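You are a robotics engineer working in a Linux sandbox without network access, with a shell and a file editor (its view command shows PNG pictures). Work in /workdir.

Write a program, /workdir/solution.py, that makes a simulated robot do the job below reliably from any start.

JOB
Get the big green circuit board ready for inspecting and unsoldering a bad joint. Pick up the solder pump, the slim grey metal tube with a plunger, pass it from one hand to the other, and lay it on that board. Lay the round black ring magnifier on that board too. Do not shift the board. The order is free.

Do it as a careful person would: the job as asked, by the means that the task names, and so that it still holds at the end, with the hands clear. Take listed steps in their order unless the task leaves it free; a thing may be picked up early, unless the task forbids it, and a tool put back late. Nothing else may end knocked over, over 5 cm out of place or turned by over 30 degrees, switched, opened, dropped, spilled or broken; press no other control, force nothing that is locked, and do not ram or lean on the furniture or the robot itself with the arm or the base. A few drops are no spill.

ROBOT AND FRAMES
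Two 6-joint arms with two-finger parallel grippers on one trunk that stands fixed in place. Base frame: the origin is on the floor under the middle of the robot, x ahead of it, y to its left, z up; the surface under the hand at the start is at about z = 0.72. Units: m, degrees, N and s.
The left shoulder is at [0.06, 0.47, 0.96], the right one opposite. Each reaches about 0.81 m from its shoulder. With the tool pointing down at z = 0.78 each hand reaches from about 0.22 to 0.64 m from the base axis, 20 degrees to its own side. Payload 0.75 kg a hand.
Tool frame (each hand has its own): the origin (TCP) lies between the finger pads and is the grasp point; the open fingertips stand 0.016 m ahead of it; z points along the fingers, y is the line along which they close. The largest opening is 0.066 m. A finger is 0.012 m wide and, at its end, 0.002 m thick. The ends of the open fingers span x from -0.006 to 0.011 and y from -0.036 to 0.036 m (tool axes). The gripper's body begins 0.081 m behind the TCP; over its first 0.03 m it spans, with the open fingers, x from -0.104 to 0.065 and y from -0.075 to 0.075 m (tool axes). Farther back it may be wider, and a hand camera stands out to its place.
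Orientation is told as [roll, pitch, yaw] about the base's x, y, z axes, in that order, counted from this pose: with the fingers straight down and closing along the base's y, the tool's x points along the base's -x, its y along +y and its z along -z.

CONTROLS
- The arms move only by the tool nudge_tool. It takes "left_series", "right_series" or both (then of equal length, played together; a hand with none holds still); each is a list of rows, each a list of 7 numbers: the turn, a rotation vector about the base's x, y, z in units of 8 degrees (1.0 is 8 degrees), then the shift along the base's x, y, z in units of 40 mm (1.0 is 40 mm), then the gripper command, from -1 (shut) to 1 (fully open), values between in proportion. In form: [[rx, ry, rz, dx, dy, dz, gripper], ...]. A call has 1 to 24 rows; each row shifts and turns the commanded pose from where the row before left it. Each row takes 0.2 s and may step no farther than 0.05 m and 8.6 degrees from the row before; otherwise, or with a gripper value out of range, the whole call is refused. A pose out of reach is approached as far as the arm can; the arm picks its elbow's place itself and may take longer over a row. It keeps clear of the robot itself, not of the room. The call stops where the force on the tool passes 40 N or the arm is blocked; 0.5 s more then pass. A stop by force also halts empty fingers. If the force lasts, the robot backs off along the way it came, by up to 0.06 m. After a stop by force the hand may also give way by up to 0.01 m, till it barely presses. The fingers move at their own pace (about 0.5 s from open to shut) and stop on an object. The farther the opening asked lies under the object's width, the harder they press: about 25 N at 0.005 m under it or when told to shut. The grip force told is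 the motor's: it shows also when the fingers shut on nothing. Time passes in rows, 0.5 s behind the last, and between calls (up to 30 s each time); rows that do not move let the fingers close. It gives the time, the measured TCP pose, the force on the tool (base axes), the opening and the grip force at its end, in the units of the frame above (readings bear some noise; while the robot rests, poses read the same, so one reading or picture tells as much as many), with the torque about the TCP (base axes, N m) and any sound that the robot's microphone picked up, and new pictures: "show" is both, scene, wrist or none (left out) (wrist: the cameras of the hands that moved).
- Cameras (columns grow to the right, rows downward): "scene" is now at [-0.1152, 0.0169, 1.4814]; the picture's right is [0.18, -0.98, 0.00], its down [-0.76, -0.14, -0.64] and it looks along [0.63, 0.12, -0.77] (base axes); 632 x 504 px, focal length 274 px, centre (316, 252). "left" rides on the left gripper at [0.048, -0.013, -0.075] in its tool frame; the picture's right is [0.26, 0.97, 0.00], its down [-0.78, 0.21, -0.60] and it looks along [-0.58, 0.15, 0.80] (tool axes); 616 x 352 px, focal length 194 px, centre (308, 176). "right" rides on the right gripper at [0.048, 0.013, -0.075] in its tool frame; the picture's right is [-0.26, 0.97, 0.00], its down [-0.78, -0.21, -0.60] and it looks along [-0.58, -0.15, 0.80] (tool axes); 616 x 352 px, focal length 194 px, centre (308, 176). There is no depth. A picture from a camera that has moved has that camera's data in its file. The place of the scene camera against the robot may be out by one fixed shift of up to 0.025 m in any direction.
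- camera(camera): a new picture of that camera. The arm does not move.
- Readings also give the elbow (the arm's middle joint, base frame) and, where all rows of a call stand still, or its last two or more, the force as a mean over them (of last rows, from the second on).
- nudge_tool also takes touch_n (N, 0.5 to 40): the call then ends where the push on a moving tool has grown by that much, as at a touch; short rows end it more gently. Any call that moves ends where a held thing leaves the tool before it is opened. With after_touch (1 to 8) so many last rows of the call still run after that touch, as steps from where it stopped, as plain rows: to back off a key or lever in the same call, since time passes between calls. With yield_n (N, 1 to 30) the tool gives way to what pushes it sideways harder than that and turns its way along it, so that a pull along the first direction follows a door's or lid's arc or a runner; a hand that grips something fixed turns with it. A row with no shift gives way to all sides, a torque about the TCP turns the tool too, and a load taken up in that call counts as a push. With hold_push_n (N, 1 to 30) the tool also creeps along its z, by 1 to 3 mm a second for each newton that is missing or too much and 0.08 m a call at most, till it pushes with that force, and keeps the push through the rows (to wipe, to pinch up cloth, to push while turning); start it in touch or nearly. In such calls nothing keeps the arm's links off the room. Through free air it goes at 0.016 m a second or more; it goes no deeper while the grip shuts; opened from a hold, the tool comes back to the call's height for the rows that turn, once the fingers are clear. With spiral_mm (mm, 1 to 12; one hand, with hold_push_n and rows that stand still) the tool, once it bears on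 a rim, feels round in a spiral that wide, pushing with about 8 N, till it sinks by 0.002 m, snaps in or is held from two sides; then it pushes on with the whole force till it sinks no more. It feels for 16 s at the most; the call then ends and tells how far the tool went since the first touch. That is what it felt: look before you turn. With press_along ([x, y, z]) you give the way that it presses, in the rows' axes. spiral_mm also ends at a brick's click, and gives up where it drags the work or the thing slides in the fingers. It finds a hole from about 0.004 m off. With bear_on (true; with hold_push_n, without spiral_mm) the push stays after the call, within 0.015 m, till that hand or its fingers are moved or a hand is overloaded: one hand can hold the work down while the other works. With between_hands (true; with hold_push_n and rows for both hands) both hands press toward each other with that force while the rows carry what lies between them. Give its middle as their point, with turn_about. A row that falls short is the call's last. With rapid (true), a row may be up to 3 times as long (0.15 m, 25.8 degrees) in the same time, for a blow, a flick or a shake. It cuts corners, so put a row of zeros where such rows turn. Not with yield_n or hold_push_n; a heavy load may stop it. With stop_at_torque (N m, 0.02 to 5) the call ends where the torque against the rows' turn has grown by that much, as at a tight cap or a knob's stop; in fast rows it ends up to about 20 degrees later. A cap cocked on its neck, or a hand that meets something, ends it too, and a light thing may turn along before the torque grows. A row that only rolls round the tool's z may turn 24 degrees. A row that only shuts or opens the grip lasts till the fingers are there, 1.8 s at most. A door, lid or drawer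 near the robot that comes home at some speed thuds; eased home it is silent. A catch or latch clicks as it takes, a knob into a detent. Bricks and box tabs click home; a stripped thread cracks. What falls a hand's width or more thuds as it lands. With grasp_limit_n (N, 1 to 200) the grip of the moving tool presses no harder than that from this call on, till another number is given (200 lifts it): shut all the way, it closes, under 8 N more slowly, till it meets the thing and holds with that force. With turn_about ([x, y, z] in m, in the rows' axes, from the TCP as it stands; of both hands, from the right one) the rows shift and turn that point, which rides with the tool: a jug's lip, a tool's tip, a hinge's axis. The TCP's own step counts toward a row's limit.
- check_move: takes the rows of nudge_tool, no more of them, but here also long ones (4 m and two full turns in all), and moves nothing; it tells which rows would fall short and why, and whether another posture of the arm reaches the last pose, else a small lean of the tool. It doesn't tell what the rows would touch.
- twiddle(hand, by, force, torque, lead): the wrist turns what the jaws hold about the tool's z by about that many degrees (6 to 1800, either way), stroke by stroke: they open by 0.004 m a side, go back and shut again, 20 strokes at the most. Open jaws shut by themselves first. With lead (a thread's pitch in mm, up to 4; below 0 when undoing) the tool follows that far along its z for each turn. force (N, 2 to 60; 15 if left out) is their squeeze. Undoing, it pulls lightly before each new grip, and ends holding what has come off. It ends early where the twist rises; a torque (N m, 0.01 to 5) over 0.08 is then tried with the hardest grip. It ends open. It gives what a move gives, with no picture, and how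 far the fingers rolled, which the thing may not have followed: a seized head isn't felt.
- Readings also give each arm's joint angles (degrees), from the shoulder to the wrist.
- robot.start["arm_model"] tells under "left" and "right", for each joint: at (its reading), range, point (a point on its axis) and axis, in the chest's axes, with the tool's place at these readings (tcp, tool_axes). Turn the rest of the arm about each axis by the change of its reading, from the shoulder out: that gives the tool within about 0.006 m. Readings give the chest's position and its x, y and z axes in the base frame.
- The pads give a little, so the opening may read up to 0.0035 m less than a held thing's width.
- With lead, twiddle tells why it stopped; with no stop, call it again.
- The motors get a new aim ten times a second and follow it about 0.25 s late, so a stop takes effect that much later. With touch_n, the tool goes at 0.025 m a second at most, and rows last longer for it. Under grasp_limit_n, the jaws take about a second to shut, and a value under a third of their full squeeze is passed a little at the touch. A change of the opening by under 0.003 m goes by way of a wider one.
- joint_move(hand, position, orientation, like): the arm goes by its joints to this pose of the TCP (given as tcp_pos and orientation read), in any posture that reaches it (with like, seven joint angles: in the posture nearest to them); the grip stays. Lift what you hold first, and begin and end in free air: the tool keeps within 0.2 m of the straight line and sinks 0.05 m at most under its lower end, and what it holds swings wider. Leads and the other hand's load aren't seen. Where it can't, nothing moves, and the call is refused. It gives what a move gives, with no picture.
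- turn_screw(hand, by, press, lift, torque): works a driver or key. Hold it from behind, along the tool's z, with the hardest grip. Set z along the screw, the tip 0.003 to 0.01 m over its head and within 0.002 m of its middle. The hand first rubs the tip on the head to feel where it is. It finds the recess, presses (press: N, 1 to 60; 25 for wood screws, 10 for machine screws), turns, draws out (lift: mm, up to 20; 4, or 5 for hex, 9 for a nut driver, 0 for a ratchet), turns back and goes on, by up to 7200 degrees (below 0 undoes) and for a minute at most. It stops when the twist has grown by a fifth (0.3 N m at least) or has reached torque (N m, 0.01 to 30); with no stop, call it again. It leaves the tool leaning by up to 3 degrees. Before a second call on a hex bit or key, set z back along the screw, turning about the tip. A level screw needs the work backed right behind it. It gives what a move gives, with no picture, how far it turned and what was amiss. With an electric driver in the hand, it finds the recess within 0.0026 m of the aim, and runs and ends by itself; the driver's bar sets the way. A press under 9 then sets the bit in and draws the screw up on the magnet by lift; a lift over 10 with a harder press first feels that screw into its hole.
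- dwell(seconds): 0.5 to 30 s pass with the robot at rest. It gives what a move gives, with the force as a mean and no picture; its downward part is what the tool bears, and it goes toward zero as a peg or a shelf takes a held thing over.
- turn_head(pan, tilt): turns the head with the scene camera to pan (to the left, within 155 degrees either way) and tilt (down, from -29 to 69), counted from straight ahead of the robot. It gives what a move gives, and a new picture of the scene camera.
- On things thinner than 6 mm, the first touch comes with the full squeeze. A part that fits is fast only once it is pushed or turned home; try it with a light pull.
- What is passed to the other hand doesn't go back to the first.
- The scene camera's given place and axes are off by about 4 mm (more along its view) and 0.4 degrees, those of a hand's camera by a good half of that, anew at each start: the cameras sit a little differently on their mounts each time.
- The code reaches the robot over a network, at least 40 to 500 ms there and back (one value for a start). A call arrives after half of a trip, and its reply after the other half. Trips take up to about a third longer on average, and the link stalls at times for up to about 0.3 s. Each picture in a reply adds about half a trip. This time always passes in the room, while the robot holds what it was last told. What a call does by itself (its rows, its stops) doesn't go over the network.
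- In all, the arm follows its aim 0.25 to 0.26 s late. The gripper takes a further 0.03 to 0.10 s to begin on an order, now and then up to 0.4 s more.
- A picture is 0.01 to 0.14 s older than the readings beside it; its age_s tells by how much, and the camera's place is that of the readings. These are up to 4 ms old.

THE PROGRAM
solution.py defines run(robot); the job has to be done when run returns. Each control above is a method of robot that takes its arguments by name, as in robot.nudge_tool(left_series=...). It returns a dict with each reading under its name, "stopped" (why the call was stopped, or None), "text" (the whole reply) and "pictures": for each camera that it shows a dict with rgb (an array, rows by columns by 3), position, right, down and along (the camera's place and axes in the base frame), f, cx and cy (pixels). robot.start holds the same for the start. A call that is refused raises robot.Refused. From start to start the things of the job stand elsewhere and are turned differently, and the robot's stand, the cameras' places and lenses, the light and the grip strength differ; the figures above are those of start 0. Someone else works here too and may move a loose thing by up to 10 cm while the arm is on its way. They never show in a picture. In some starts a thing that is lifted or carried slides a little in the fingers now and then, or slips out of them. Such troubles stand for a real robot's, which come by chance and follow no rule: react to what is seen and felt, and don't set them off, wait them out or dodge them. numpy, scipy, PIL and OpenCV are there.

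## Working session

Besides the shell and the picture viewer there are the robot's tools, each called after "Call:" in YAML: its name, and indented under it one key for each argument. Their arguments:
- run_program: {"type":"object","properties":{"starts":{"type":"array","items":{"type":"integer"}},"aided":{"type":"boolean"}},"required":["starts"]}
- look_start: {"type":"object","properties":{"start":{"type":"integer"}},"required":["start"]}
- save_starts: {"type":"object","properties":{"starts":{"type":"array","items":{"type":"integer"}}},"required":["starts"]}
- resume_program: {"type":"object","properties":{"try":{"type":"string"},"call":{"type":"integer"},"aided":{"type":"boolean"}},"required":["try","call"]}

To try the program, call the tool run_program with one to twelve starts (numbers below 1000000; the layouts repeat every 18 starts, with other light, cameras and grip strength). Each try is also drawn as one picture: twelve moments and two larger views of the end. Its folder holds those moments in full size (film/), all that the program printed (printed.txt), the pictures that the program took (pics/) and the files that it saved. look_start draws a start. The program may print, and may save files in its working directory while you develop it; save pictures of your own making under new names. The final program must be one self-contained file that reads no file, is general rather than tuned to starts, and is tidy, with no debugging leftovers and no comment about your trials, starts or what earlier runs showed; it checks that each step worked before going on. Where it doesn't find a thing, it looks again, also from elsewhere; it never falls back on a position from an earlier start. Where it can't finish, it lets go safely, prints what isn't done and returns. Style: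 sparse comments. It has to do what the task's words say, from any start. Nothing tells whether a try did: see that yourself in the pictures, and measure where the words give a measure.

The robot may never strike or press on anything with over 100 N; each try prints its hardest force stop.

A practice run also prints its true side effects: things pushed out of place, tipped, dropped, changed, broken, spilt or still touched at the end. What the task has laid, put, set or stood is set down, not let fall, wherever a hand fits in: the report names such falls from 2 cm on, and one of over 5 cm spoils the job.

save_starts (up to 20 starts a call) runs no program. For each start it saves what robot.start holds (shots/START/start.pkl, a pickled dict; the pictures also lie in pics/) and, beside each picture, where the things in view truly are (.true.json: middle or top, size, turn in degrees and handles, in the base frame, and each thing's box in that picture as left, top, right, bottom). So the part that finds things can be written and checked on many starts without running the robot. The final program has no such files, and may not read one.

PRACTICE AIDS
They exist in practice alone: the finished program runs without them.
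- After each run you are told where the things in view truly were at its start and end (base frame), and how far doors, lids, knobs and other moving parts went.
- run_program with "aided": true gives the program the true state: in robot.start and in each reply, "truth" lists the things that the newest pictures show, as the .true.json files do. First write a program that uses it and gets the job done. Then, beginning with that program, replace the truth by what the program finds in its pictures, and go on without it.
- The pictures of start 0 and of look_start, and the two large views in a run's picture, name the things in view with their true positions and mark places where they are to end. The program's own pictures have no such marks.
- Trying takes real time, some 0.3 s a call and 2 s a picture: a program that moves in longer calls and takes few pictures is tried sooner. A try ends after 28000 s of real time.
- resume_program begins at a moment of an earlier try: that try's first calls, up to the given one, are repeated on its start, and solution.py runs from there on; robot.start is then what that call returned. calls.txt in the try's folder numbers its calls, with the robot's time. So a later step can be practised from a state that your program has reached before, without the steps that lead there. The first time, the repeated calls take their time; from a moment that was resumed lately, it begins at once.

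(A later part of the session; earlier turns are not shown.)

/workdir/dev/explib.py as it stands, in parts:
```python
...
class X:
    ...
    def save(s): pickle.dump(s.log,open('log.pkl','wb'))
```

Call:
run_program:
  starts: [200,201,202,203,204,205,206,207,208,209,210,211]

```text
start 200: the program ran to its end; ended at 172 s after 55 calls; force stops 0; side effects: none; picture: runs/037_start200/film.png
truly, at the start (base frame, m): solder pump middle [0.551, -0.239, 0.73], turned -76.0 degrees; green circuit board middle [0.503, -0.017, 0.785], turned -106.0 degrees; ring magnifier middle [0.409, 0.306, 0.728], turned -143.0 degrees; solder pump plunger middle [0.531, -0.159, 0.73], slid to -0.0 (shut 0.0, open 0.032); blue film capacitor middle [0.49, 0.081, 0.752], turned -49.0 degrees; black eight microfarad capacitor middle [0.479, 0.075, 0.733], turned -89.0 degrees; open parts tub middle [0.52, 0.05, 0.755], turned -90.0 degrees; black point-three microfarad capacitor middle [0.521, 0.081, 0.732], turned -87.0 degrees; black wire offcut middle [0.623, -0.164, 0.726]; brown four microfarad capacitor middle [0.57, 0.086, 0.755], turned -17.0 degrees; brown five microfarad capacitor middle [0.567, 0.077, 0.734], turned -9.0 degrees; hand coil of solder middle [0.679, -0.181, 0.728], turned -78.0 degrees; red screwdriver middle [0.813, -0.318, 0.736], turned -6.0 degrees
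truly, at the end (base frame, m): solder pump middle [0.456, 0.037, 0.812], turned 133.0 degrees; green circuit board middle [0.503, -0.017, 0.785], turned -106.0 degrees; ring magnifier middle [0.373, 0.01, 0.809], turned 79.0 degrees; blue film capacitor middle [0.49, 0.081, 0.752], turned -49.0 degrees; solder pump plunger middle [0.512, -0.022, 0.81], slid to -0.0 (shut 0.0, open 0.032); black point-three microfarad capacitor middle [0.521, 0.081, 0.732], turned -87.0 degrees; brown four microfarad capacitor middle [0.57, 0.086, 0.755], turned -17.0 degrees
truly, parts that move: solder pump plunger slides from 0 (shut) to 32 (open) mm: -0 at the start, -0 to -0 on the way, -0 at the end; solder pump button slides from 0 (shut) to 3 (open) mm: -0 at the start, -0 to -0 on the way, -0 at the end; crocodile clip jaw turns from 0 (shut) to 24 (open) degrees: -0 at the start, -0 to -0 on the way, -0 at the end; long-nose pliers handle turns from 0 (shut) to 32 (open) degrees: -0 at the start, -0 to -0 on the way, -0 at the end

start 201: the program ran to its end; ended at 155 s after 54 calls; force stops 0; side effects: none; picture: runs/037_start201/film.png
truly, at the start (base frame, m): solder pump middle [0.457, -0.361, 0.73], turned 112.0 degrees; green circuit board middle [0.503, -0.067, 0.785], turned -106.0 degrees; ring magnifier middle [0.385, 0.158, 0.728], turned -149.0 degrees; blue film capacitor middle [0.49, 0.031, 0.752], turned -49.0 degrees; black eight microfarad capacitor middle [0.479, 0.025, 0.733], turned -89.0 degrees; open parts tub middle [0.52, 0.0, 0.755], turned -90.0 degrees; black point-three microfarad capacitor middle [0.521, 0.031, 0.732], turned -87.0 degrees; brown four microfarad capacitor middle [0.57, 0.036, 0.755],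 turned -17.0 degrees; brown five microfarad capacitor middle [0.567, 0.027, 0.734], turned -9.0 degrees; long-nose pliers handle middle [0.69, 0.021, 0.732], turned to -0.0 degrees (shut 0.0, open 32.0); black wire offcut middle [0.623, -0.214, 0.726]; long-nose pliers middle [0.704, 0.033, 0.732], turned 92.0 degrees; red test lead middle [0.763, 0.132, 0.74]; hand coil of solder middle [0.679, -0.231, 0.728], turned -78.0 degrees; black test lead middle [0.766, 0.148, 0.737]; black test probe middle [0.777, 0.209, 0.731], turned -10.0 degrees
truly, at the end (base frame, m): solder pump middle [0.457, -0.013, 0.813], turned 129.0 degrees; green circuit board middle [0.503, -0.067, 0.785], turned -106.0 degrees; ring magnifier middle [0.377, -0.041, 0.81], turned -104.0 degrees; solder pump plunger middle [0.508, -0.076, 0.81], slid to -0.0 (shut 0.0, open 0.032); black wire offcut middle [0.623, -0.214, 0.726]; blue film capacitor middle [0.49, 0.031, 0.752], turned -49.0 degrees
truly, parts that move: long-nose pliers handle turns from 0 (shut) to 32 (open) degrees: -0 at the start, -0 to -0 on the way, -0 at the end; solder pump button slides from 0 (shut) to 3 (open) mm: -0 at the start, -0 to -0 on the way, -0 at the end; solder pump plunger slides from 0 (shut) to 32 (open) mm: -0 at the start, -0 to -0 on the way, -0 at the end; wire strippers handle turns from 0 (shut) to 32 (open) degrees: -0 at the start, -0 to -0 on the way, -0 at the end

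start 202: the program ran to its end; ended at 183 s after 59 calls; force stops 0; side effects: none; picture: runs/037_start202/film.png
truly, at the start (base frame, m): solder pump middle [0.51, -0.215, 0.73], turned -112.0 degrees; green circuit board middle [0.503, -0.067, 0.785], turned -106.0 degrees; ring magnifier middle [0.548, 0.157, 0.728], turned -5.0 degrees; blue film capacitor middle [0.49, 0.031, 0.752], turned -49.0 degrees; black eight microfarad capacitor middle [0.479, 0.025, 0.733], turned -89.0 degrees; open parts tub middle [0.52, 0.0, 0.755], turned -90.0 degrees; black point-three microfarad capacitor middle [0.521, 0.031, 0.732], turned -87.0 degrees; brown four microfarad capacitor middle [0.57, 0.036, 0.755], turned -17.0 degrees; black wire offcut middle [0.623, -0.214, 0.726]; brown five microfarad capacitor middle [0.567, 0.027, 0.734], turned -9.0 degrees; hand coil of solder middle [0.679, -0.231, 0.728], turned -78.0 degrees
truly, at the end (base frame, m): solder pump middle [0.455, -0.018, 0.813], turned 130.0 degrees; green circuit board middle [0.503, -0.067, 0.785], turned -106.0 degrees; ring magnifier middle [0.374, -0.036, 0.81], turned 36.0 degrees; solder pump plunger middle [0.507, -0.081, 0.81], slid to -0.0 (shut 0.0, open 0.032); black wire offcut middle [0.623, -0.214, 0.726]; blue film capacitor middle [0.49, 0.031, 0.752], turned -49.0 degrees; rusty flat file middle [0.715, -0.394, 0.726], turned 164.0 degrees; black eight microfarad capacitor middle [0.479, 0.025, 0.733], turned -89.0 degrees
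truly, parts that move: solder pump plunger slides from 0 (shut) to 32 (open) mm: -0 at the start, -0 to -0 on the way, -0 at the end; solder pump button slides from 0 (shut) to 3 (open) mm: -0 at the start, -0 to -0 on the way, -0 at the end; long-nose pliers handle turns from 0 (shut) to 32 (open) degrees: -0 at the start, -0 to -0 on the way, -0 at the end

start 203: the program ran to its end; ended at 197 s after 61 calls; force stops 0; side effects: none; picture: runs/037_start203/film.png
truly, at the start (base frame, m): solder pump middle [0.423, -0.365, 0.73], turned 32.0 degrees; green circuit board middle [0.503, -0.067, 0.785], turned -106.0 degrees; ring magnifier middle [0.399, 0.165, 0.728], turned 69.0 degrees; blue film capacitor middle [0.49, 0.031, 0.752], turned -49.0 degrees; solder pump button middle [0.39, -0.386, 0.742], slid to -0.0 (shut 0.0, open 0.003); black eight microfarad capacitor middle [0.479, 0.025, 0.733], turned -89.0 degrees; open parts tub middle [0.52, 0.0, 0.755], turned -90.0 degrees; brown four microfarad capacitor middle [0.57, 0.036, 0.755], turned -17.0 degrees; solder pump plunger middle [0.354, -0.409, 0.73], slid to -0.0 (shut 0.0, open 0.032); brown five microfarad capacitor middle [0.567, 0.027, 0.734], turned -9.0 degrees; black wire offcut middle [0.623, -0.214, 0.726]; hand coil of solder middle [0.679, -0.231, 0.728], turned -78.0 degrees; long-nose pliers handle middle [0.69, 0.021, 0.732], turned to -0.0 degrees (shut 0.0, open 32.0); long-nose pliers middle [0.704, 0.033, 0.732], turned 92.0 degrees; red screwdriver middle [0.813, -0.368, 0.736], turned -6.0 degrees; rusty flat file middle [0.715, -0.394, 0.726], turned 164.0 degrees
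truly, at the end (base frame, m): solder pump middle [0.457, -0.013, 0.813], turned 133.0 degrees; green circuit board middle [0.503, -0.067, 0.785], turned -106.0 degrees; ring magnifier middle [0.371, -0.039, 0.81], turned 50.0 degrees; solder pump plunger middle [0.512, -0.073, 0.81], slid to -0.0 (shut 0.0, open 0.032); black wire offcut middle [0.623, -0.214, 0.726]
truly, parts that move: solder pump button slides from 0 (shut) to 3 (open) mm: -0 at the start, -0 to -0 on the way, -0 at the end; solder pump plunger slides from 0 (shut) to 32 (open) mm: -0 at the start, -0 to -0 on the way, -0 at the end; long-nose pliers handle turns from 0 (shut) to 32 (open) degrees: -0 at the start, -0 to -0 on the way, -0 at the end; wire strippers handle turns from 0 (shut) to 32 (open) degrees: -0 at the start, -0 to -0 on the way, -0 at the end
Setback: the solder pump is no longer where it was

start 204: the program ran to its end; ended at 187 s after 58 calls; force stops 0; side effects: none; picture: runs/037_start204/film.png
truly, at the start (base frame, m): solder pump middle [0.41, -0.261, 0.73], turned 168.0 degrees; green circuit board middle [0.453, -0.117, 0.785], turned -106.0 degrees; ring magnifier middle [0.474, 0.143, 0.728], turned -173.0 degrees; blue film capacitor middle [0.44, -0.019, 0.752], turned -49.0 degrees; black eight microfarad capacitor middle [0.429, -0.025, 0.733], turned -89.0 degrees; solder pump button middle [0.448, -0.269, 0.742], slid to -0.0 (shut 0.0, open 0.003); open parts tub middle [0.47, -0.05, 0.755], turned -90.0 degrees; brown four microfarad capacitor middle [0.52, -0.014, 0.755], turned -17.0 degrees; brown five microfarad capacitor middle [0.517, -0.023, 0.734], turned -9.0 degrees; solder pump plunger middle [0.49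, -0.278, 0.73], slid to -0.0 (shut 0.0, open 0.032); black wire offcut middle [0.573, -0.264, 0.726]; hand coil of solder middle [0.629, -0.281, 0.728], turned -78.0 degrees; long-nose pliers handle middle [0.64, -0.029, 0.732], turned to -0.0 degrees (shut 0.0, open 32.0); long-nose pliers middle [0.654, -0.017, 0.732], turned 92.0 degrees
truly, at the end (base frame, m): solder pump middle [0.41, -0.062, 0.813], turned 115.0 degrees; green circuit board middle [0.453, -0.117, 0.785], turned -106.0 degrees; ring magnifier middle [0.327, -0.092, 0.81], turned -145.0 degrees; solder pump plunger middle [0.445, -0.136, 0.809], slid to -0.0 (shut 0.0, open 0.032); black wire offcut middle [0.573, -0.264, 0.726]; hand coil of solder middle [0.629, -0.281, 0.728], turned -78.0 degrees; forty-seven ohm resistor middle [0.6, 0.493, 0.725], turned -82.0 degrees; red screwdriver middle [0.763, -0.418, 0.736], turned -6.0 degrees; rusty flat file middle [0.665, -0.444, 0.726], turned 164.0 degrees; open parts tub middle [0.47, -0.05, 0.755], turned -90.0 degrees; blue film capacitor middle [0.44, -0.019, 0.752], turned -49.0 degrees; black eight microfarad capacitor middle [0.429, -0.025, 0.733], turned -89.0 degrees; green nine-volt battery middle [0.67, 0.498, 0.728], turned -100.0 degrees
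truly, parts that move: solder pump button slides from 0 (shut) to 3 (open) mm: -0 at the start, -0 to -0 on the way, -0 at the end; solder pump plunger slides from 0 (shut) to 32 (open) mm: -0 at the start, -0 to -0 on the way, -0 at the end; long-nose pliers handle turns from 0 (shut) to 32 (open) degrees: -0 at the start, -0 to -0 on the way, -0 at the end

start 205: the program ran to its end; ended at 183 s after 60 calls; force stops 0; side effects: none; picture: runs/037_start205/film.png
truly, at the start (base frame, m): solder pump middle [0.49, -0.446, 0.73], turned -13.0 degrees; green circuit board middle [0.453, -0.117, 0.785], turned -106.0 degrees; ring magnifier middle [0.342, 0.231, 0.728], turned -118.0 degrees; solder pump plunger middle [0.41, -0.429, 0.73], slid to -0.0 (shut 0.0, open 0.032); blue film capacitor middle [0.44, -0.019, 0.752], turned -49.0 degrees; black eight microfarad capacitor middle [0.429, -0.025, 0.733], turned -89.0 degrees; open parts tub middle [0.47, -0.05, 0.755], turned -90.0 degrees; black point-three microfarad capacitor middle [0.471, -0.019, 0.732], turned -87.0 degrees; brown four microfarad capacitor middle [0.52, -0.014, 0.755], turned -17.0 degrees; black wire offcut middle [0.573, -0.264, 0.726]; brown five microfarad capacitor middle [0.517, -0.023, 0.734], turned -9.0 degrees; hand coil of solder middle [0.629, -0.281, 0.728], turned -78.0 degrees; rusty flat file middle [0.665, -0.444, 0.726], turned 164.0 degrees; red screwdriver middle [0.763, -0.418, 0.736], turned -6.0 degrees; terminal strip middle [0.727, -0.43, 0.73], turned -85.0 degrees; long-nose pliers handle middle [0.64, -0.029, 0.732], turned to -0.0 degrees (shut 0.0, open 32.0)
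truly, at the end (base frame, m): solder pump middle [0.406, -0.06, 0.813], turned 125.0 degrees; green circuit board middle [0.453, -0.117, 0.785], turned -106.0 degrees; ring magnifier middle [0.321, -0.092, 0.809], turned 140.0 degrees; solder pump plunger middle [0.454, -0.126, 0.81], slid to -0.0 (shut 0.0, open 0.032); black wire offcut middle [0.573, -0.264, 0.726]; hand coil of solder middle [0.629, -0.281, 0.728], turned -78.0 degrees; forty-seven ohm resistor middle [0.6, 0.493, 0.725], turned -82.0 degrees; red screwdriver middle [0.763, -0.418, 0.736], turned -6.0 degrees; rusty flat file middle [0.665, -0.444, 0.726], turned 164.0 degrees; open parts tub middle [0.47, -0.05, 0.755], turned -90.0 degrees; blue film capacitor middle [0.44, -0.019, 0.752], turned -49.0 degrees; black eight microfarad capacitor middle [0.429, -0.025, 0.733], turned -89.0 degrees
truly, parts that move: solder pump plunger slides from 0 (shut) to 32 (open) mm: -0 at the start, -0 to -0 on the way, -0 at the end; long-nose pliers handle turns from 0 (shut) to 32 (open) degrees: -0 at the start, -0 to -0 on the way, -0 at the end; solder pump button slides from 0 (shut) to 3 (open) mm: -0 at the start, -0 to -0 on the way, -0 at the end; wire strippers handle turns from 0 (shut) to 32 (open) degrees: -0 at the start, -0 to -0 on the way, -0 at the end

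start 206: the program ran to its end; ended at 169 s after 53 calls; force stops 0; side effects: none; picture: runs/037_start206/film.png
truly, at the start (base frame, m): solder pump middle [0.603, -0.379, 0.73], turned -89.0 degrees; green circuit board middle [0.553, -0.017, 0.785], turned -106.0 degrees; ring magnifier middle [0.502, 0.401, 0.728], turned -41.0 degrees; blue film capacitor middle [0.54, 0.081, 0.752], turned -49.0 degrees; open parts tub middle [0.57, 0.05, 0.755], turned -90.0 degrees; black point-three microfarad capacitor middle [0.571, 0.081, 0.732], turned -87.0 degrees; solder pump plunger middle [0.602, -0.297, 0.73], slid to -0.0 (shut 0.0, open 0.032); brown four microfarad capacitor middle [0.62, 0.086, 0.755], turned -17.0 degrees; brown five microfarad capacitor middle [0.617, 0.077, 0.734], turned -9.0 degrees; black wire offcut middle [0.673, -0.164, 0.726]; hand coil of solder middle [0.729, -0.181, 0.728], turned -78.0 degrees
truly, at the end (base frame, m): solder pump middle [0.509, 0.039, 0.812], turned 145.0 degrees; green circuit board middle [0.553, -0.017, 0.785], turned -106.0 degrees; ring magnifier middle [0.427, 0.009, 0.809], turned -114.0 degrees; blue film capacitor middle [0.54, 0.081, 0.752], turned -49.0 degrees; black eight microfarad capacitor middle [0.529, 0.075, 0.733], turned -89.0 degrees; black point-three microfarad capacitor middle [0.571, 0.081, 0.732], turned -87.0 degrees
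truly, parts that move: solder pump plunger slides from 0 (shut) to 32 (open) mm: -0 at the start, -0 to -0 on the way, -0 at the end; solder pump button slides from 0 (shut) to 3 (open) mm: -0 at the start, -0 to -0 on the way, -0 at the end; wire strippers handle turns from 0 (shut) to 32 (open) degrees: -0 at the start, -0 to -0 on the way, -0 at the end; crocodile clip jaw turns from 0 (shut) to 24 (open) degrees: -0 at the start, -0 to -0 on the way, -0 at the end; long-nose pliers handle turns from 0 (shut) to 32 (open) degrees: -0 at the start, -0 to -0 on the way, -0 at the end

start 207: the program ran to its end; ended at 194 s after 56 calls; force stops 0; side effects: none; picture: runs/037_start207/film.png
truly, at the start (base frame, m): solder pump middle [0.363, -0.208, 0.73], turned 16.0 degrees; green circuit board middle [0.453, -0.067, 0.785], turned -106.0 degrees; ring magnifier middle [0.394, 0.148, 0.728], turned 119.0 degrees; black wire offcut middle [0.573, -0.214, 0.726]; solder pump plunger middle [0.285, -0.231, 0.73], slid to -0.0 (shut 0.0, open 0.032); hand coil of solder middle [0.629, -0.231, 0.728], turned -78.0 degrees; blue film capacitor middle [0.44, 0.031, 0.752], turned -49.0 degrees; black eight microfarad capacitor middle [0.429, 0.025, 0.733], turned -89.0 degrees; open parts tub middle [0.47, 0.0, 0.755], turned -90.0 degrees; black point-three microfarad capacitor middle [0.471, 0.031, 0.732], turned -87.0 degrees; brown four microfarad capacitor middle [0.52, 0.036, 0.755], turned -17.0 degrees; red screwdriver middle [0.763, -0.368, 0.736], turned -6.0 degrees; rusty flat file middle [0.665, -0.394, 0.726], turned 164.0 degrees; brown five microfarad capacitor middle [0.517, 0.027, 0.734], turned -9.0 degrees; terminal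 strip middle [0.727, -0.381, 0.73], turned -85.0 degrees; green tub lid middle [0.784, -0.244, 0.729], turned -88.0 degrees
truly, at the end (base frame, m): solder pump middle [0.407, -0.011, 0.812], turned 130.0 degrees; green circuit board middle [0.453, -0.067, 0.785], turned -106.0 degrees; ring magnifier middle [0.325, -0.043, 0.809], turned 152.0 degrees; solder pump plunger middle [0.459, -0.074, 0.81], slid to -0.0 (shut 0.0, open 0.032); black wire offcut middle [0.573, -0.214, 0.726]; hand coil of solder middle [0.629, -0.231, 0.728], turned -78.0 degrees; forty-seven ohm resistor middle [0.6, 0.543, 0.725], turned -82.0 degrees; rusty flat file middle [0.665, -0.394, 0.726], turned 164.0 degrees; red screwdriver middle [0.763, -0.368, 0.736], turned -6.0 degrees; blue film capacitor middle [0.44, 0.031, 0.752], turned -49.0 degrees
truly, parts that move: solder pump plunger slides from 0 (shut) to 32 (open) mm: -0 at the start, -0 to -0 on the way, -0 at the end; solder pump button slides from 0 (shut) to 3 (open) mm: -0 at the start, -0 to -0 on the way, -0 at the end; long-nose pliers handle turns from 0 (shut) to 32 (open) degrees: -0 at the start, -0 to -0 on the way, -0 at the end

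start 208: the program ran to its end; ended at 202 s after 72 calls; force stops 0; side effects: none; picture: runs/037_start208/film.png
truly, at the start (base frame, m): solder pump middle [0.54, -0.214, 0.73], turned 173.0 degrees; green circuit board middle [0.503, -0.067, 0.785], turned -106.0 degrees; ring magnifier middle [0.355, 0.245, 0.728], turned -141.0 degrees; blue film capacitor middle [0.49, 0.031, 0.752], turned -49.0 degrees; black eight microfarad capacitor middle [0.479, 0.025, 0.733], turned -89.0 degrees; open parts tub middle [0.52, 0.0, 0.755], turned -90.0 degrees; brown four microfarad capacitor middle [0.57, 0.036, 0.755], turned -17.0 degrees; brown five microfarad capacitor middle [0.567, 0.027, 0.734], turned -9.0 degrees; solder pump plunger middle [0.621, -0.223, 0.731], slid to -0.0 (shut 0.0, open 0.032); black wire offcut middle [0.623, -0.214, 0.726]; hand coil of solder middle [0.679, -0.231, 0.728], turned -78.0 degrees; long-nose pliers handle middle [0.69, 0.021, 0.732], turned to -0.0 degrees (shut 0.0, open 32.0); long-nose pliers middle [0.704, 0.033, 0.732], turned 92.0 degrees
truly, at the end (base frame, m): solder pump middle [0.455, -0.016, 0.813], turned 114.0 degrees; green circuit board middle [0.503, -0.067, 0.785], turned -106.0 degrees; ring magnifier middle [0.37, -0.041, 0.81], turned 63.0 degrees; solder pump plunger middle [0.488, -0.091, 0.809], slid to -0.0 (shut 0.0, open 0.032); solder pump button middle [0.463, -0.055, 0.819], slid to -0.0 (shut 0.0, open 0.003); black wire offcut middle [0.623, -0.214, 0.726]; forty-seven ohm resistor middle [0.65, 0.543, 0.725], turned -82.0 degrees; hand coil of solder middle [0.679, -0.231, 0.728], turned -78.0 degrees
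truly, parts that move: solder pump plunger slides from 0 (shut) to 32 (open) mm: -0 at the start, -0 to -0 on the way, -0 at the end; long-nose pliers handle turns from 0 (shut) to 32 (open) degrees: -0 at the start, -0 to -0 on the way, -0 at the end; solder pump button slides from 0 (shut) to 3 (open) mm: -0 at the start, -0 to -0 on the way, -0 at the end; wire strippers handle turns from 0 (shut) to 32 (open) degrees: -0 at the start, -0 to -0 on the way, -0 at the end; crocodile clip jaw turns from 0 (shut) to 24 (open) degrees: -0 at the start, -0 to -0 on the way, -0 at the end
Setback: stopped in row 3 (right hand): the held thing left the tool; the commanded pose is now the measured one

start 209: the program ran to its end; ended at 182 s after 56 calls; force stops 0; side effects: none; picture: runs/037_start209/film.png
truly, at the start (base frame, m): solder pump middle [0.43, -0.333, 0.73], turned 98.0 degrees; green circuit board middle [0.503, -0.067, 0.785], turned -106.0 degrees; ring magnifier middle [0.483, 0.4, 0.728], turned -2.0 degrees; solder pump button middle [0.435, -0.371, 0.742], slid to -0.0 (shut 0.0, open 0.003); blue film capacitor middle [0.49, 0.031, 0.752], turned -49.0 degrees; solder pump plunger middle [0.441, -0.414, 0.73], slid to -0.0 (shut 0.0, open 0.032); open parts tub middle [0.52, 0.0, 0.755], turned -90.0 degrees; black wire offcut middle [0.623, -0.214, 0.726]; black point-three microfarad capacitor middle [0.521, 0.031, 0.732], turned -87.0 degrees; brown four microfarad capacitor middle [0.57, 0.036, 0.755], turned -17.0 degrees; brown five microfarad capacitor middle [0.567, 0.027, 0.734], turned -9.0 degrees; hand coil of solder middle [0.679, -0.231, 0.728], turned -78.0 degrees
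truly, at the end (base frame, m): solder pump middle [0.45, -0.016, 0.813], turned 130.0 degrees; green circuit board middle [0.503, -0.067, 0.785], turned -106.0 degrees; ring magnifier middle [0.379, -0.043, 0.81], turned -118.0 degrees; solder pump plunger middle [0.503, -0.078, 0.811], slid to -0.0 (shut 0.0, open 0.032); black wire offcut middle [0.623, -0.214, 0.726]
truly, parts that move: solder pump button slides from 0 (shut) to 3 (open) mm: -0 at the start, -0 to -0 on the way, -0 at the end; solder pump plunger slides from 0 (shut) to 32 (open) mm: -0 at the start, -0 to -0 on the way, -0 at the end; wire strippers handle turns from 0 (shut) to 32 (open) degrees: -0 at the start, -0 to -0 on the way, -0 at the end; long-nose pliers handle turns from 0 (shut) to 32 (open) degrees: -0 at the start, -0 to -0 on the way, -0 at the end

start 210: the program ran to its end; ended at 168 s after 57 calls; force stops 0; side effects: none; picture: runs/037_start210/film.png
truly, at the start (base frame, m): solder pump middle [0.416, -0.325, 0.73], turned 14.0 degrees; green circuit board middle [0.503, -0.067, 0.785], turned -106.0 degrees; ring magnifier middle [0.392, 0.286, 0.728], turned -27.0 degrees; blue film capacitor middle [0.49, 0.031, 0.752], turned -49.0 degrees; solder pump plunger middle [0.337, -0.345, 0.73], slid to -0.0 (shut 0.0, open 0.032); black point-three microfarad capacitor middle [0.521, 0.031, 0.732], turned -87.0 degrees; open parts tub middle [0.52, 0.0, 0.755], turned -90.0 degrees; brown four microfarad capacitor middle [0.57, 0.036, 0.755], turned -17.0 degrees; brown five microfarad capacitor middle [0.567, 0.027, 0.734], turned -9.0 degrees; black wire offcut middle [0.623, -0.214, 0.726]; long-nose pliers handle middle [0.69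, 0.021, 0.732], turned to -0.0 degrees (shut 0.0, open 32.0); hand coil of solder middle [0.679, -0.231, 0.728], turned -78.0 degrees; long-nose pliers middle [0.704, 0.033, 0.732], turned 92.0 degrees; red test lead middle [0.763, 0.132, 0.74]; black test lead middle [0.766, 0.149, 0.737]
truly, at the end (base frame, m): solder pump middle [0.454, -0.012, 0.812], turned 130.0 degrees; green circuit board middle [0.503, -0.067, 0.785], turned -106.0 degrees; ring magnifier middle [0.378, -0.041, 0.809], turned -119.0 degrees; solder pump plunger middle [0.507, -0.074, 0.81], slid to -0.0 (shut 0.0, open 0.032); black wire offcut middle [0.623, -0.214, 0.726]
truly, parts that move: solder pump plunger slides from 0 (shut) to 32 (open) mm: -0 at the start, -0 to -0 on the way, -0 at the end; long-nose pliers handle turns from 0 (shut) to 32 (open) degrees: -0 at the start, -0 to -0 on the way, -0 at the end; solder pump button slides from 0 (shut) to 3 (open) mm: -0 at the start, -0 to -0 on the way, -0 at the end

start 211: the program ran to its end; ended at 180 s after 65 calls; force stops 0; side effects: none; picture: runs/037_start211/film.png
truly, at the start (base frame, m): solder pump middle [0.397, -0.382, 0.73], turned 125.0 degrees; green circuit board middle [0.503, -0.117, 0.785], turned -106.0 degrees; ring magnifier middle [0.503, 0.127, 0.728], turned 140.0 degrees; solder pump plunger middle [0.445, -0.448, 0.73], slid to -0.0 (shut 0.0, open 0.032); open parts tub middle [0.52, -0.05, 0.755], turned -90.0 degrees; black point-three microfarad capacitor middle [0.521, -0.019, 0.732], turned -87.0 degrees; brown four microfarad capacitor middle [0.57, -0.014, 0.755], turned -17.0 degrees; black wire offcut middle [0.623, -0.264, 0.726]; brown five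 microfarad capacitor middle [0.567, -0.023, 0.734], turned -9.0 degrees; hand coil of solder middle [0.679, -0.281, 0.728], turned -78.0 degrees; red screwdriver middle [0.813, -0.418, 0.736], turned -6.0 degrees; rusty flat file middle [0.715, -0.444, 0.726], turned 164.0 degrees; long-nose pliers handle middle [0.69, -0.029, 0.732], turned to -0.0 degrees (shut 0.0, open 32.0)
truly, at the end (base frame, m): solder pump middle [0.426, -0.038, 0.813], turned 124.0 degrees; green circuit board middle [0.503, -0.117, 0.785], turned -106.0 degrees; ring magnifier middle [0.374, -0.092, 0.809], turned 151.0 degrees; solder pump plunger middle [0.472, -0.106, 0.811], slid to -0.0 (shut 0.0, open 0.032); black wire offcut middle [0.623, -0.264, 0.726]; forty-seven ohm resistor middle [0.65, 0.493, 0.725], turned -82.0 degrees; hand coil of solder middle [0.679, -0.281, 0.728], turned -78.0 degrees; open parts tub middle [0.52, -0.05, 0.755], turned -90.0 degrees; rusty flat file middle [0.715, -0.444, 0.726], turned 164.0 degrees
truly, parts that move: solder pump plunger slides from 0 (shut) to 32 (open) mm: -0 at the start, -0 to -0 on the way, -0 at the end; long-nose pliers handle turns from 0 (shut) to 32 (open) degrees: -0 at the start, -0 to -0 on the way, -0 at the end; solder pump button slides from 0 (shut) to 3 (open) mm: -0 at the start, -0 to -0 on the way, -0 at the end; wire strippers handle turns from 0 (shut) to 32 (open) degrees: -0 at the start, -0 to -0 on the way, -0 at the end
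Setback: the solder pump is no longer where it was
```

```bash
cd /workdir; cmp solution.py dev/v28/solution.py && cmp solution.py runs/037_start208/solution.py && echo same; cat runs/037_start208/calls.txt | head -30 | tr '\n' ';'; echo; ls runs/037_start208/pics | grep png | tr '\n' ' '; for s in 200 201 202 203 204 205 206 207 208 209 210 211; do echo "$s: $(cat runs/037_start$s/printed.txt)"; done
```

```text
same
1 4.0 s nudge_tool;2 5.3 s turn_head;3 15.7 s turn_head;4 22.6 s nudge_tool;5 30.3 s nudge_tool;6 34.2 s nudge_tool;7 36.0 s nudge_tool;8 37.4 s nudge_tool;9 38.4 s nudge_tool;10 39.8 s nudge_tool;11 42.0 s nudge_tool;12 42.1 s camera;13 45.2 s nudge_tool;14 46.3 s nudge_tool;15 47.4 s nudge_tool;16 48.6 s nudge_tool;17 51.0 s nudge_tool;18 54.0 s nudge_tool;19 60.3 s nudge_tool;20 64.8 s nudge_tool;21 67.4 s nudge_tool;22 69.2 s nudge_tool;23 70.7 s nudge_tool;24 71.7 s nudge_tool;25 72.9 s nudge_tool;26 74.9 s nudge_tool;27 75.0 s camera;28 77.2 s nudge_tool;29 81.5 s nudge_tool;30 84.2 s nudge_tool;
000_left.png 000_right.png 000_scene.png 001_left.png 001_right.png 002_scene.png 003_scene.png 004_right.png 006_right.png 008_right.png 009_right.png 016_right.png 018_right.png 023_right.png 025_right.png 027_right.png 028_right.png 030_right.png 036_right.png 038_right.png 040_right.png 043_left.png 044_left.png 046_left.png 054_left.png 056_left.png 058_left.png 059_left.png 061_left.png 065_left.png 068_scene.png 069_left.png 072_left.png 073_left.png 074_left.png 080_left.png 085_left.png 086_left.png 088_left.png 089_left.png 093_left.png 200: 
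201: 
202: 
203: Setback: the solder pump is no longer where it was
204: 
205: 
206: 
207: 
208: Setback: stopped in row 3 (right hand): the held thing left the tool; the commanded pose is now the measured one
209: 
210: 
211: Setback: the solder pump is no longer where it was
```

View /workdir/runs/037_start208/film.png

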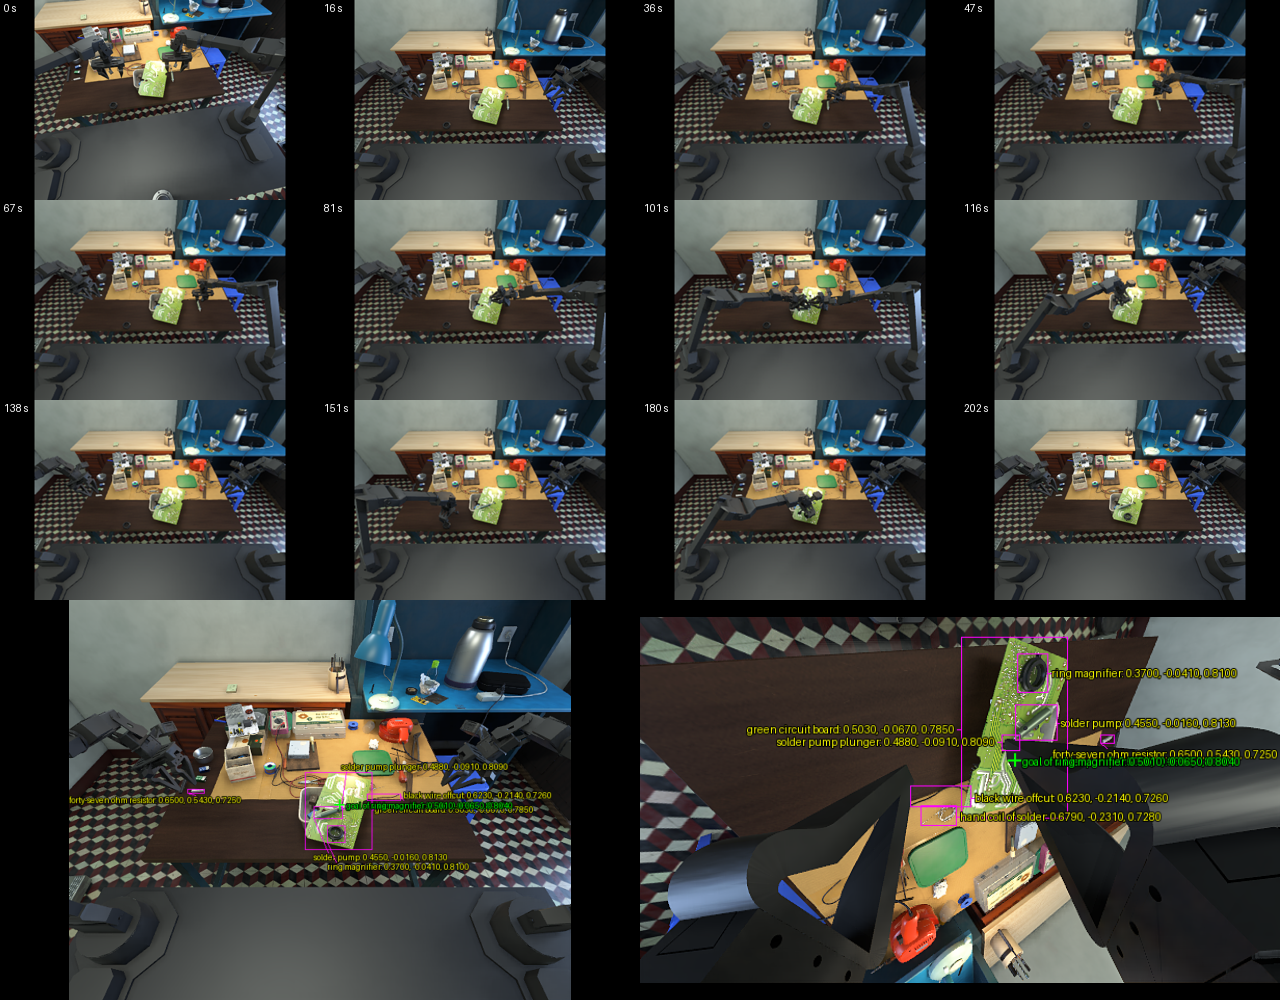

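```bash
cd /workdir && cmp solution.py dev/v28/solution.py && echo same && wc -l solution.py && ls runs | tail -15 && ls runs/037_start200 runs/037_start200/film && for d in runs/037_start*; do echo "== $d"; cat $d/printed.txt; done; cat dev/mont.py
```

```text
same
1272 solution.py
036_start5061
036_start5126
036_start5134
037_start200
037_start201
037_start202
037_start203
037_start204
037_start205
037_start206
037_start207
037_start208
037_start209
037_start210
037_start211
runs/037_start200:
calls.txt
film
film.png
pics
printed.txt
solution.py

runs/037_start200/film:
00_0s.png
01_16s.png
02_36s.png
03_51s.png
04_62s.png
05_73s.png
06_89s.png
07_101s.png
08_112s.png
09_130s.png
10_157s.png
11_172s.png
== runs/037_start200
== runs/037_start201
== runs/037_start202
== runs/037_start203
Setback: the solder pump is no longer where it was
== runs/037_start204
== runs/037_start205
== runs/037_start206
== runs/037_start207
== runs/037_start208
Setback: stopped in row 3 (right hand): the held thing left the tool; the commanded pose is now the measured one
== runs/037_start209
== runs/037_start210
== runs/037_start211
Setback: the solder pump is no longer where it was
import sys
from PIL import Image
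import numpy as np
def mont(paths,cols,out,scale=1,gamma=1):
    ims=[Image.open(p).convert('RGB') for p in paths]
    w=max(i.width for i in ims);h=max(i.height for i in ims)
    W=Image.new('RGB',(w*cols,h*((len(ims)+cols-1)//cols)))
    for k,i in enumerate(ims): W.paste(i,(w*(k%cols),h*(k//cols)))
    if gamma!=1: W=Image.fromarray((255*(np.array(W)/255.)**gamma).astype('u1'))
    if scale!=1: W=W.resize((int(W.width*scale),int(W.height*scale)),Image.LANCZOS)
    W.save(out)
if __name__=='__main__':
    mont(sys.argv[4:],int(sys.argv[1]),'/workdir/dev/m.png',float(sys.argv[2]),float(sys.argv[3]))
```

```bash
cd /workdir && for d in runs/037_start*; do cmp -s solution.py $d/solution.py && echo -n "ok "; done; echo; python dev/mont.py 4 0.75 0.8 $(for d in runs/037_start*; do ls $d/film/11_*; done) && cp dev/m.png dev/ends037.png
```

```text
ok ok ok ok ok ok ok ok ok ok ok ok 
```

View /workdir/dev/ends037.png

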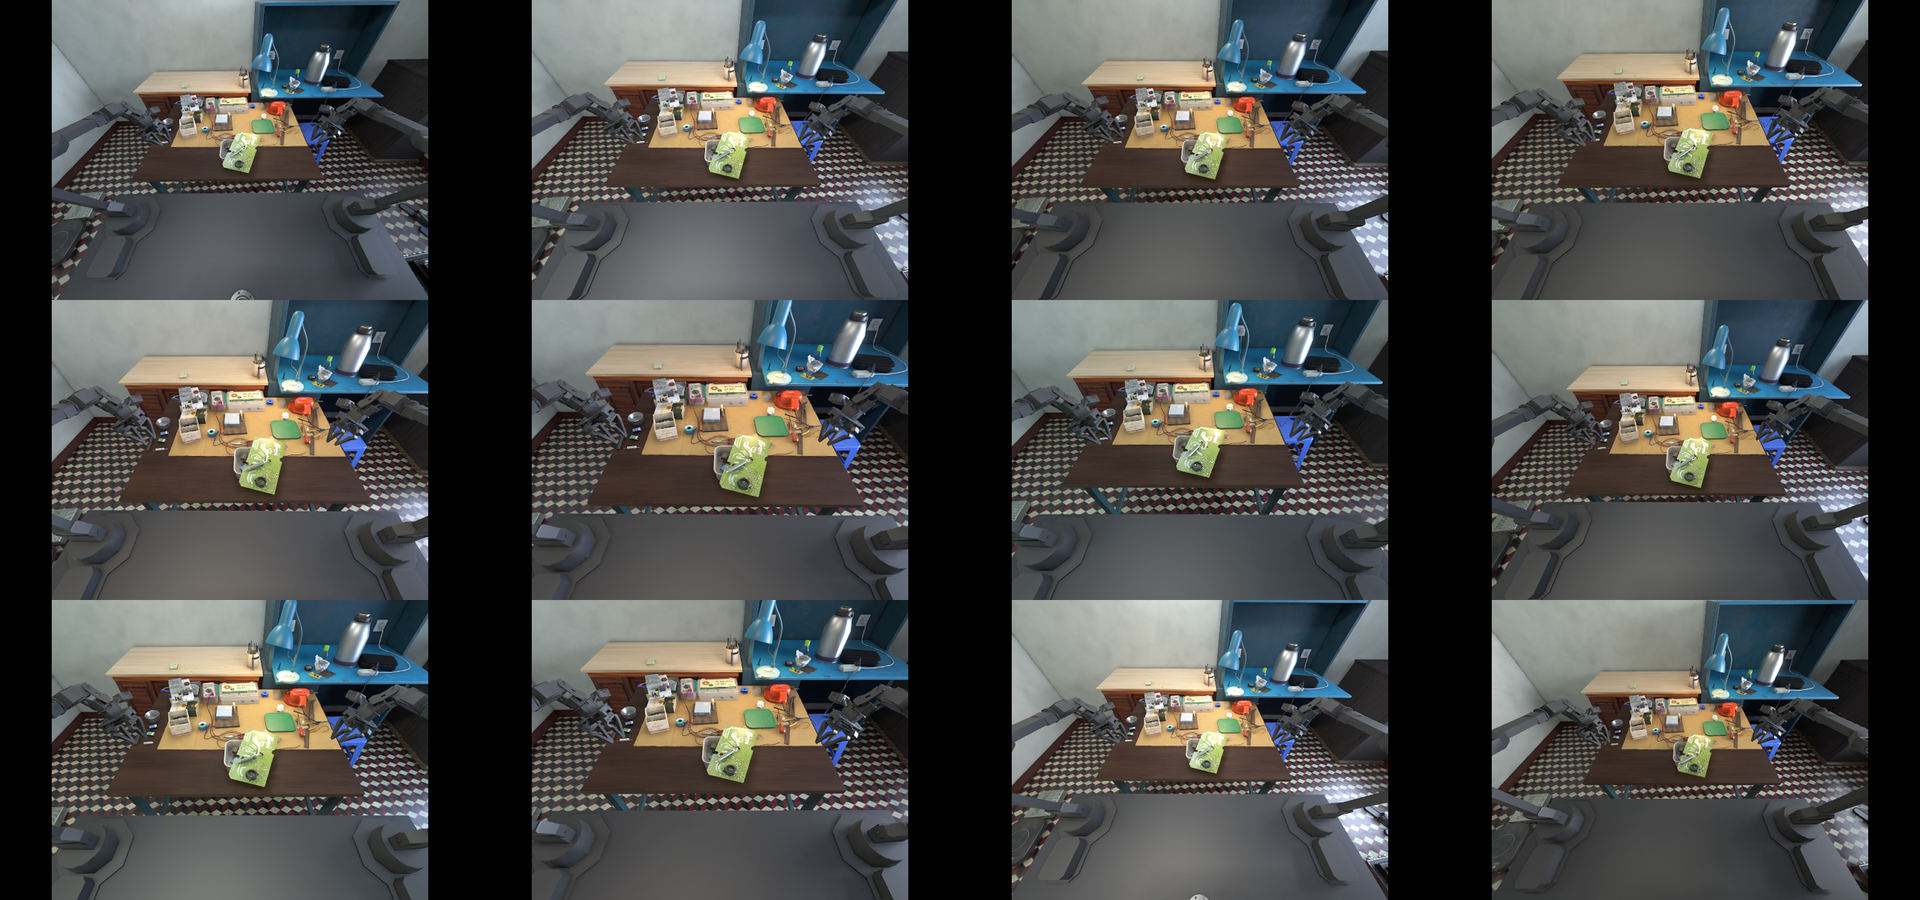

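```bash
cd /workdir && cut -c1-220 runs/037_start200/calls.txt | head -60; ls runs/037_start200/pics | grep png | tr '\n' ' '
```

```text
1 4.2 s nudge_tool
2 5.8 s turn_head
3 15.9 s turn_head
4 23.2 s nudge_tool
5 30.7 s nudge_tool
6 34.3 s nudge_tool
7 36.2 s nudge_tool
8 37.8 s nudge_tool
9 38.8 s nudge_tool
10 40.2 s nudge_tool
11 42.5 s nudge_tool
12 42.8 s camera
13 45.2 s nudge_tool
14 50.7 s nudge_tool
15 53.2 s nudge_tool
16 56.3 s nudge_tool
17 62.2 s nudge_tool
18 64.3 s nudge_tool
19 67.9 s nudge_tool
20 70.5 s nudge_tool
21 72.9 s nudge_tool
22 74.3 s nudge_tool
23 76.0 s nudge_tool
24 78.5 s nudge_tool
25 83.3 s nudge_tool
26 83.5 s camera
27 89.0 s nudge_tool
28 91.7 s nudge_tool
29 95.0 s nudge_tool
30 98.0 s nudge_tool
31 100.8 s nudge_tool
32 103.3 s nudge_tool
33 104.8 s nudge_tool
34 111.2 s nudge_tool
35 112.3 s turn_head
36 116.5 s nudge_tool
37 122.6 s nudge_tool
38 124.4 s nudge_tool
39 126.8 s nudge_tool
40 128.6 s nudge_tool
41 130.0 s nudge_tool
42 131.1 s nudge_tool
43 132.7 s nudge_tool
44 134.8 s nudge_tool
45 135.0 s camera
46 137.9 s nudge_tool
47 143.4 s nudge_tool
48 148.7 s nudge_tool
49 151.2 s nudge_tool
50 154.4 s nudge_tool
51 157.4 s nudge_tool
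52 159.8 s nudge_tool
53 162.3 s nudge_tool
54 164.7 s nudge_tool
55 171.4 s nudge_tool
000_left.png 000_right.png 000_scene.png 001_left.png 001_right.png 002_scene.png 003_scene.png 004_right.png 006_right.png 008_right.png 009_right.png 016_right.png 020_right.png 021_right.png 025_left.png 026_left.png 028_left.png 036_left.png 038_left.png 040_left.png 041_left.png 043_left.png 047_left.png 050_scene.png 051_left.png 054_left.png 055_left.png 056_left.png 062_left.png 066_left.png 068_left.png 069_left.png 070_left.png 074_left.png 
```

```bash
cd /workdir && python - <<'E'
from PIL import Image, ImageDraw
import glob, numpy as np
rows=[]
W=Image.new('RGB',(6*330,12*130))
for r,d in enumerate(sorted(glob.glob('runs/037_start*'))):
    fs=sorted(glob.glob(d+'/film/*.png'))[2:8]
    for c,f in enumerate(fs):
        im=Image.open(f).convert('RGB'); w,h=im.size
        im=im.crop((int(w*.22),int(h*.25),int(w*.78),int(h*.25)+int(w*.56*130/330)+30)).resize((330,130))
        im=Image.fromarray((255*(np.array(im)/255.)**.7).astype('u1'))
        ImageDraw.Draw(im).text((3,3),d[-3:]+' '+f.split('_')[-1][:-4],fill=(255,255,0))
        W.paste(im,(c*330,r*130))
W.save('dev/hand037.png')
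E
```

```text
(no output)
```

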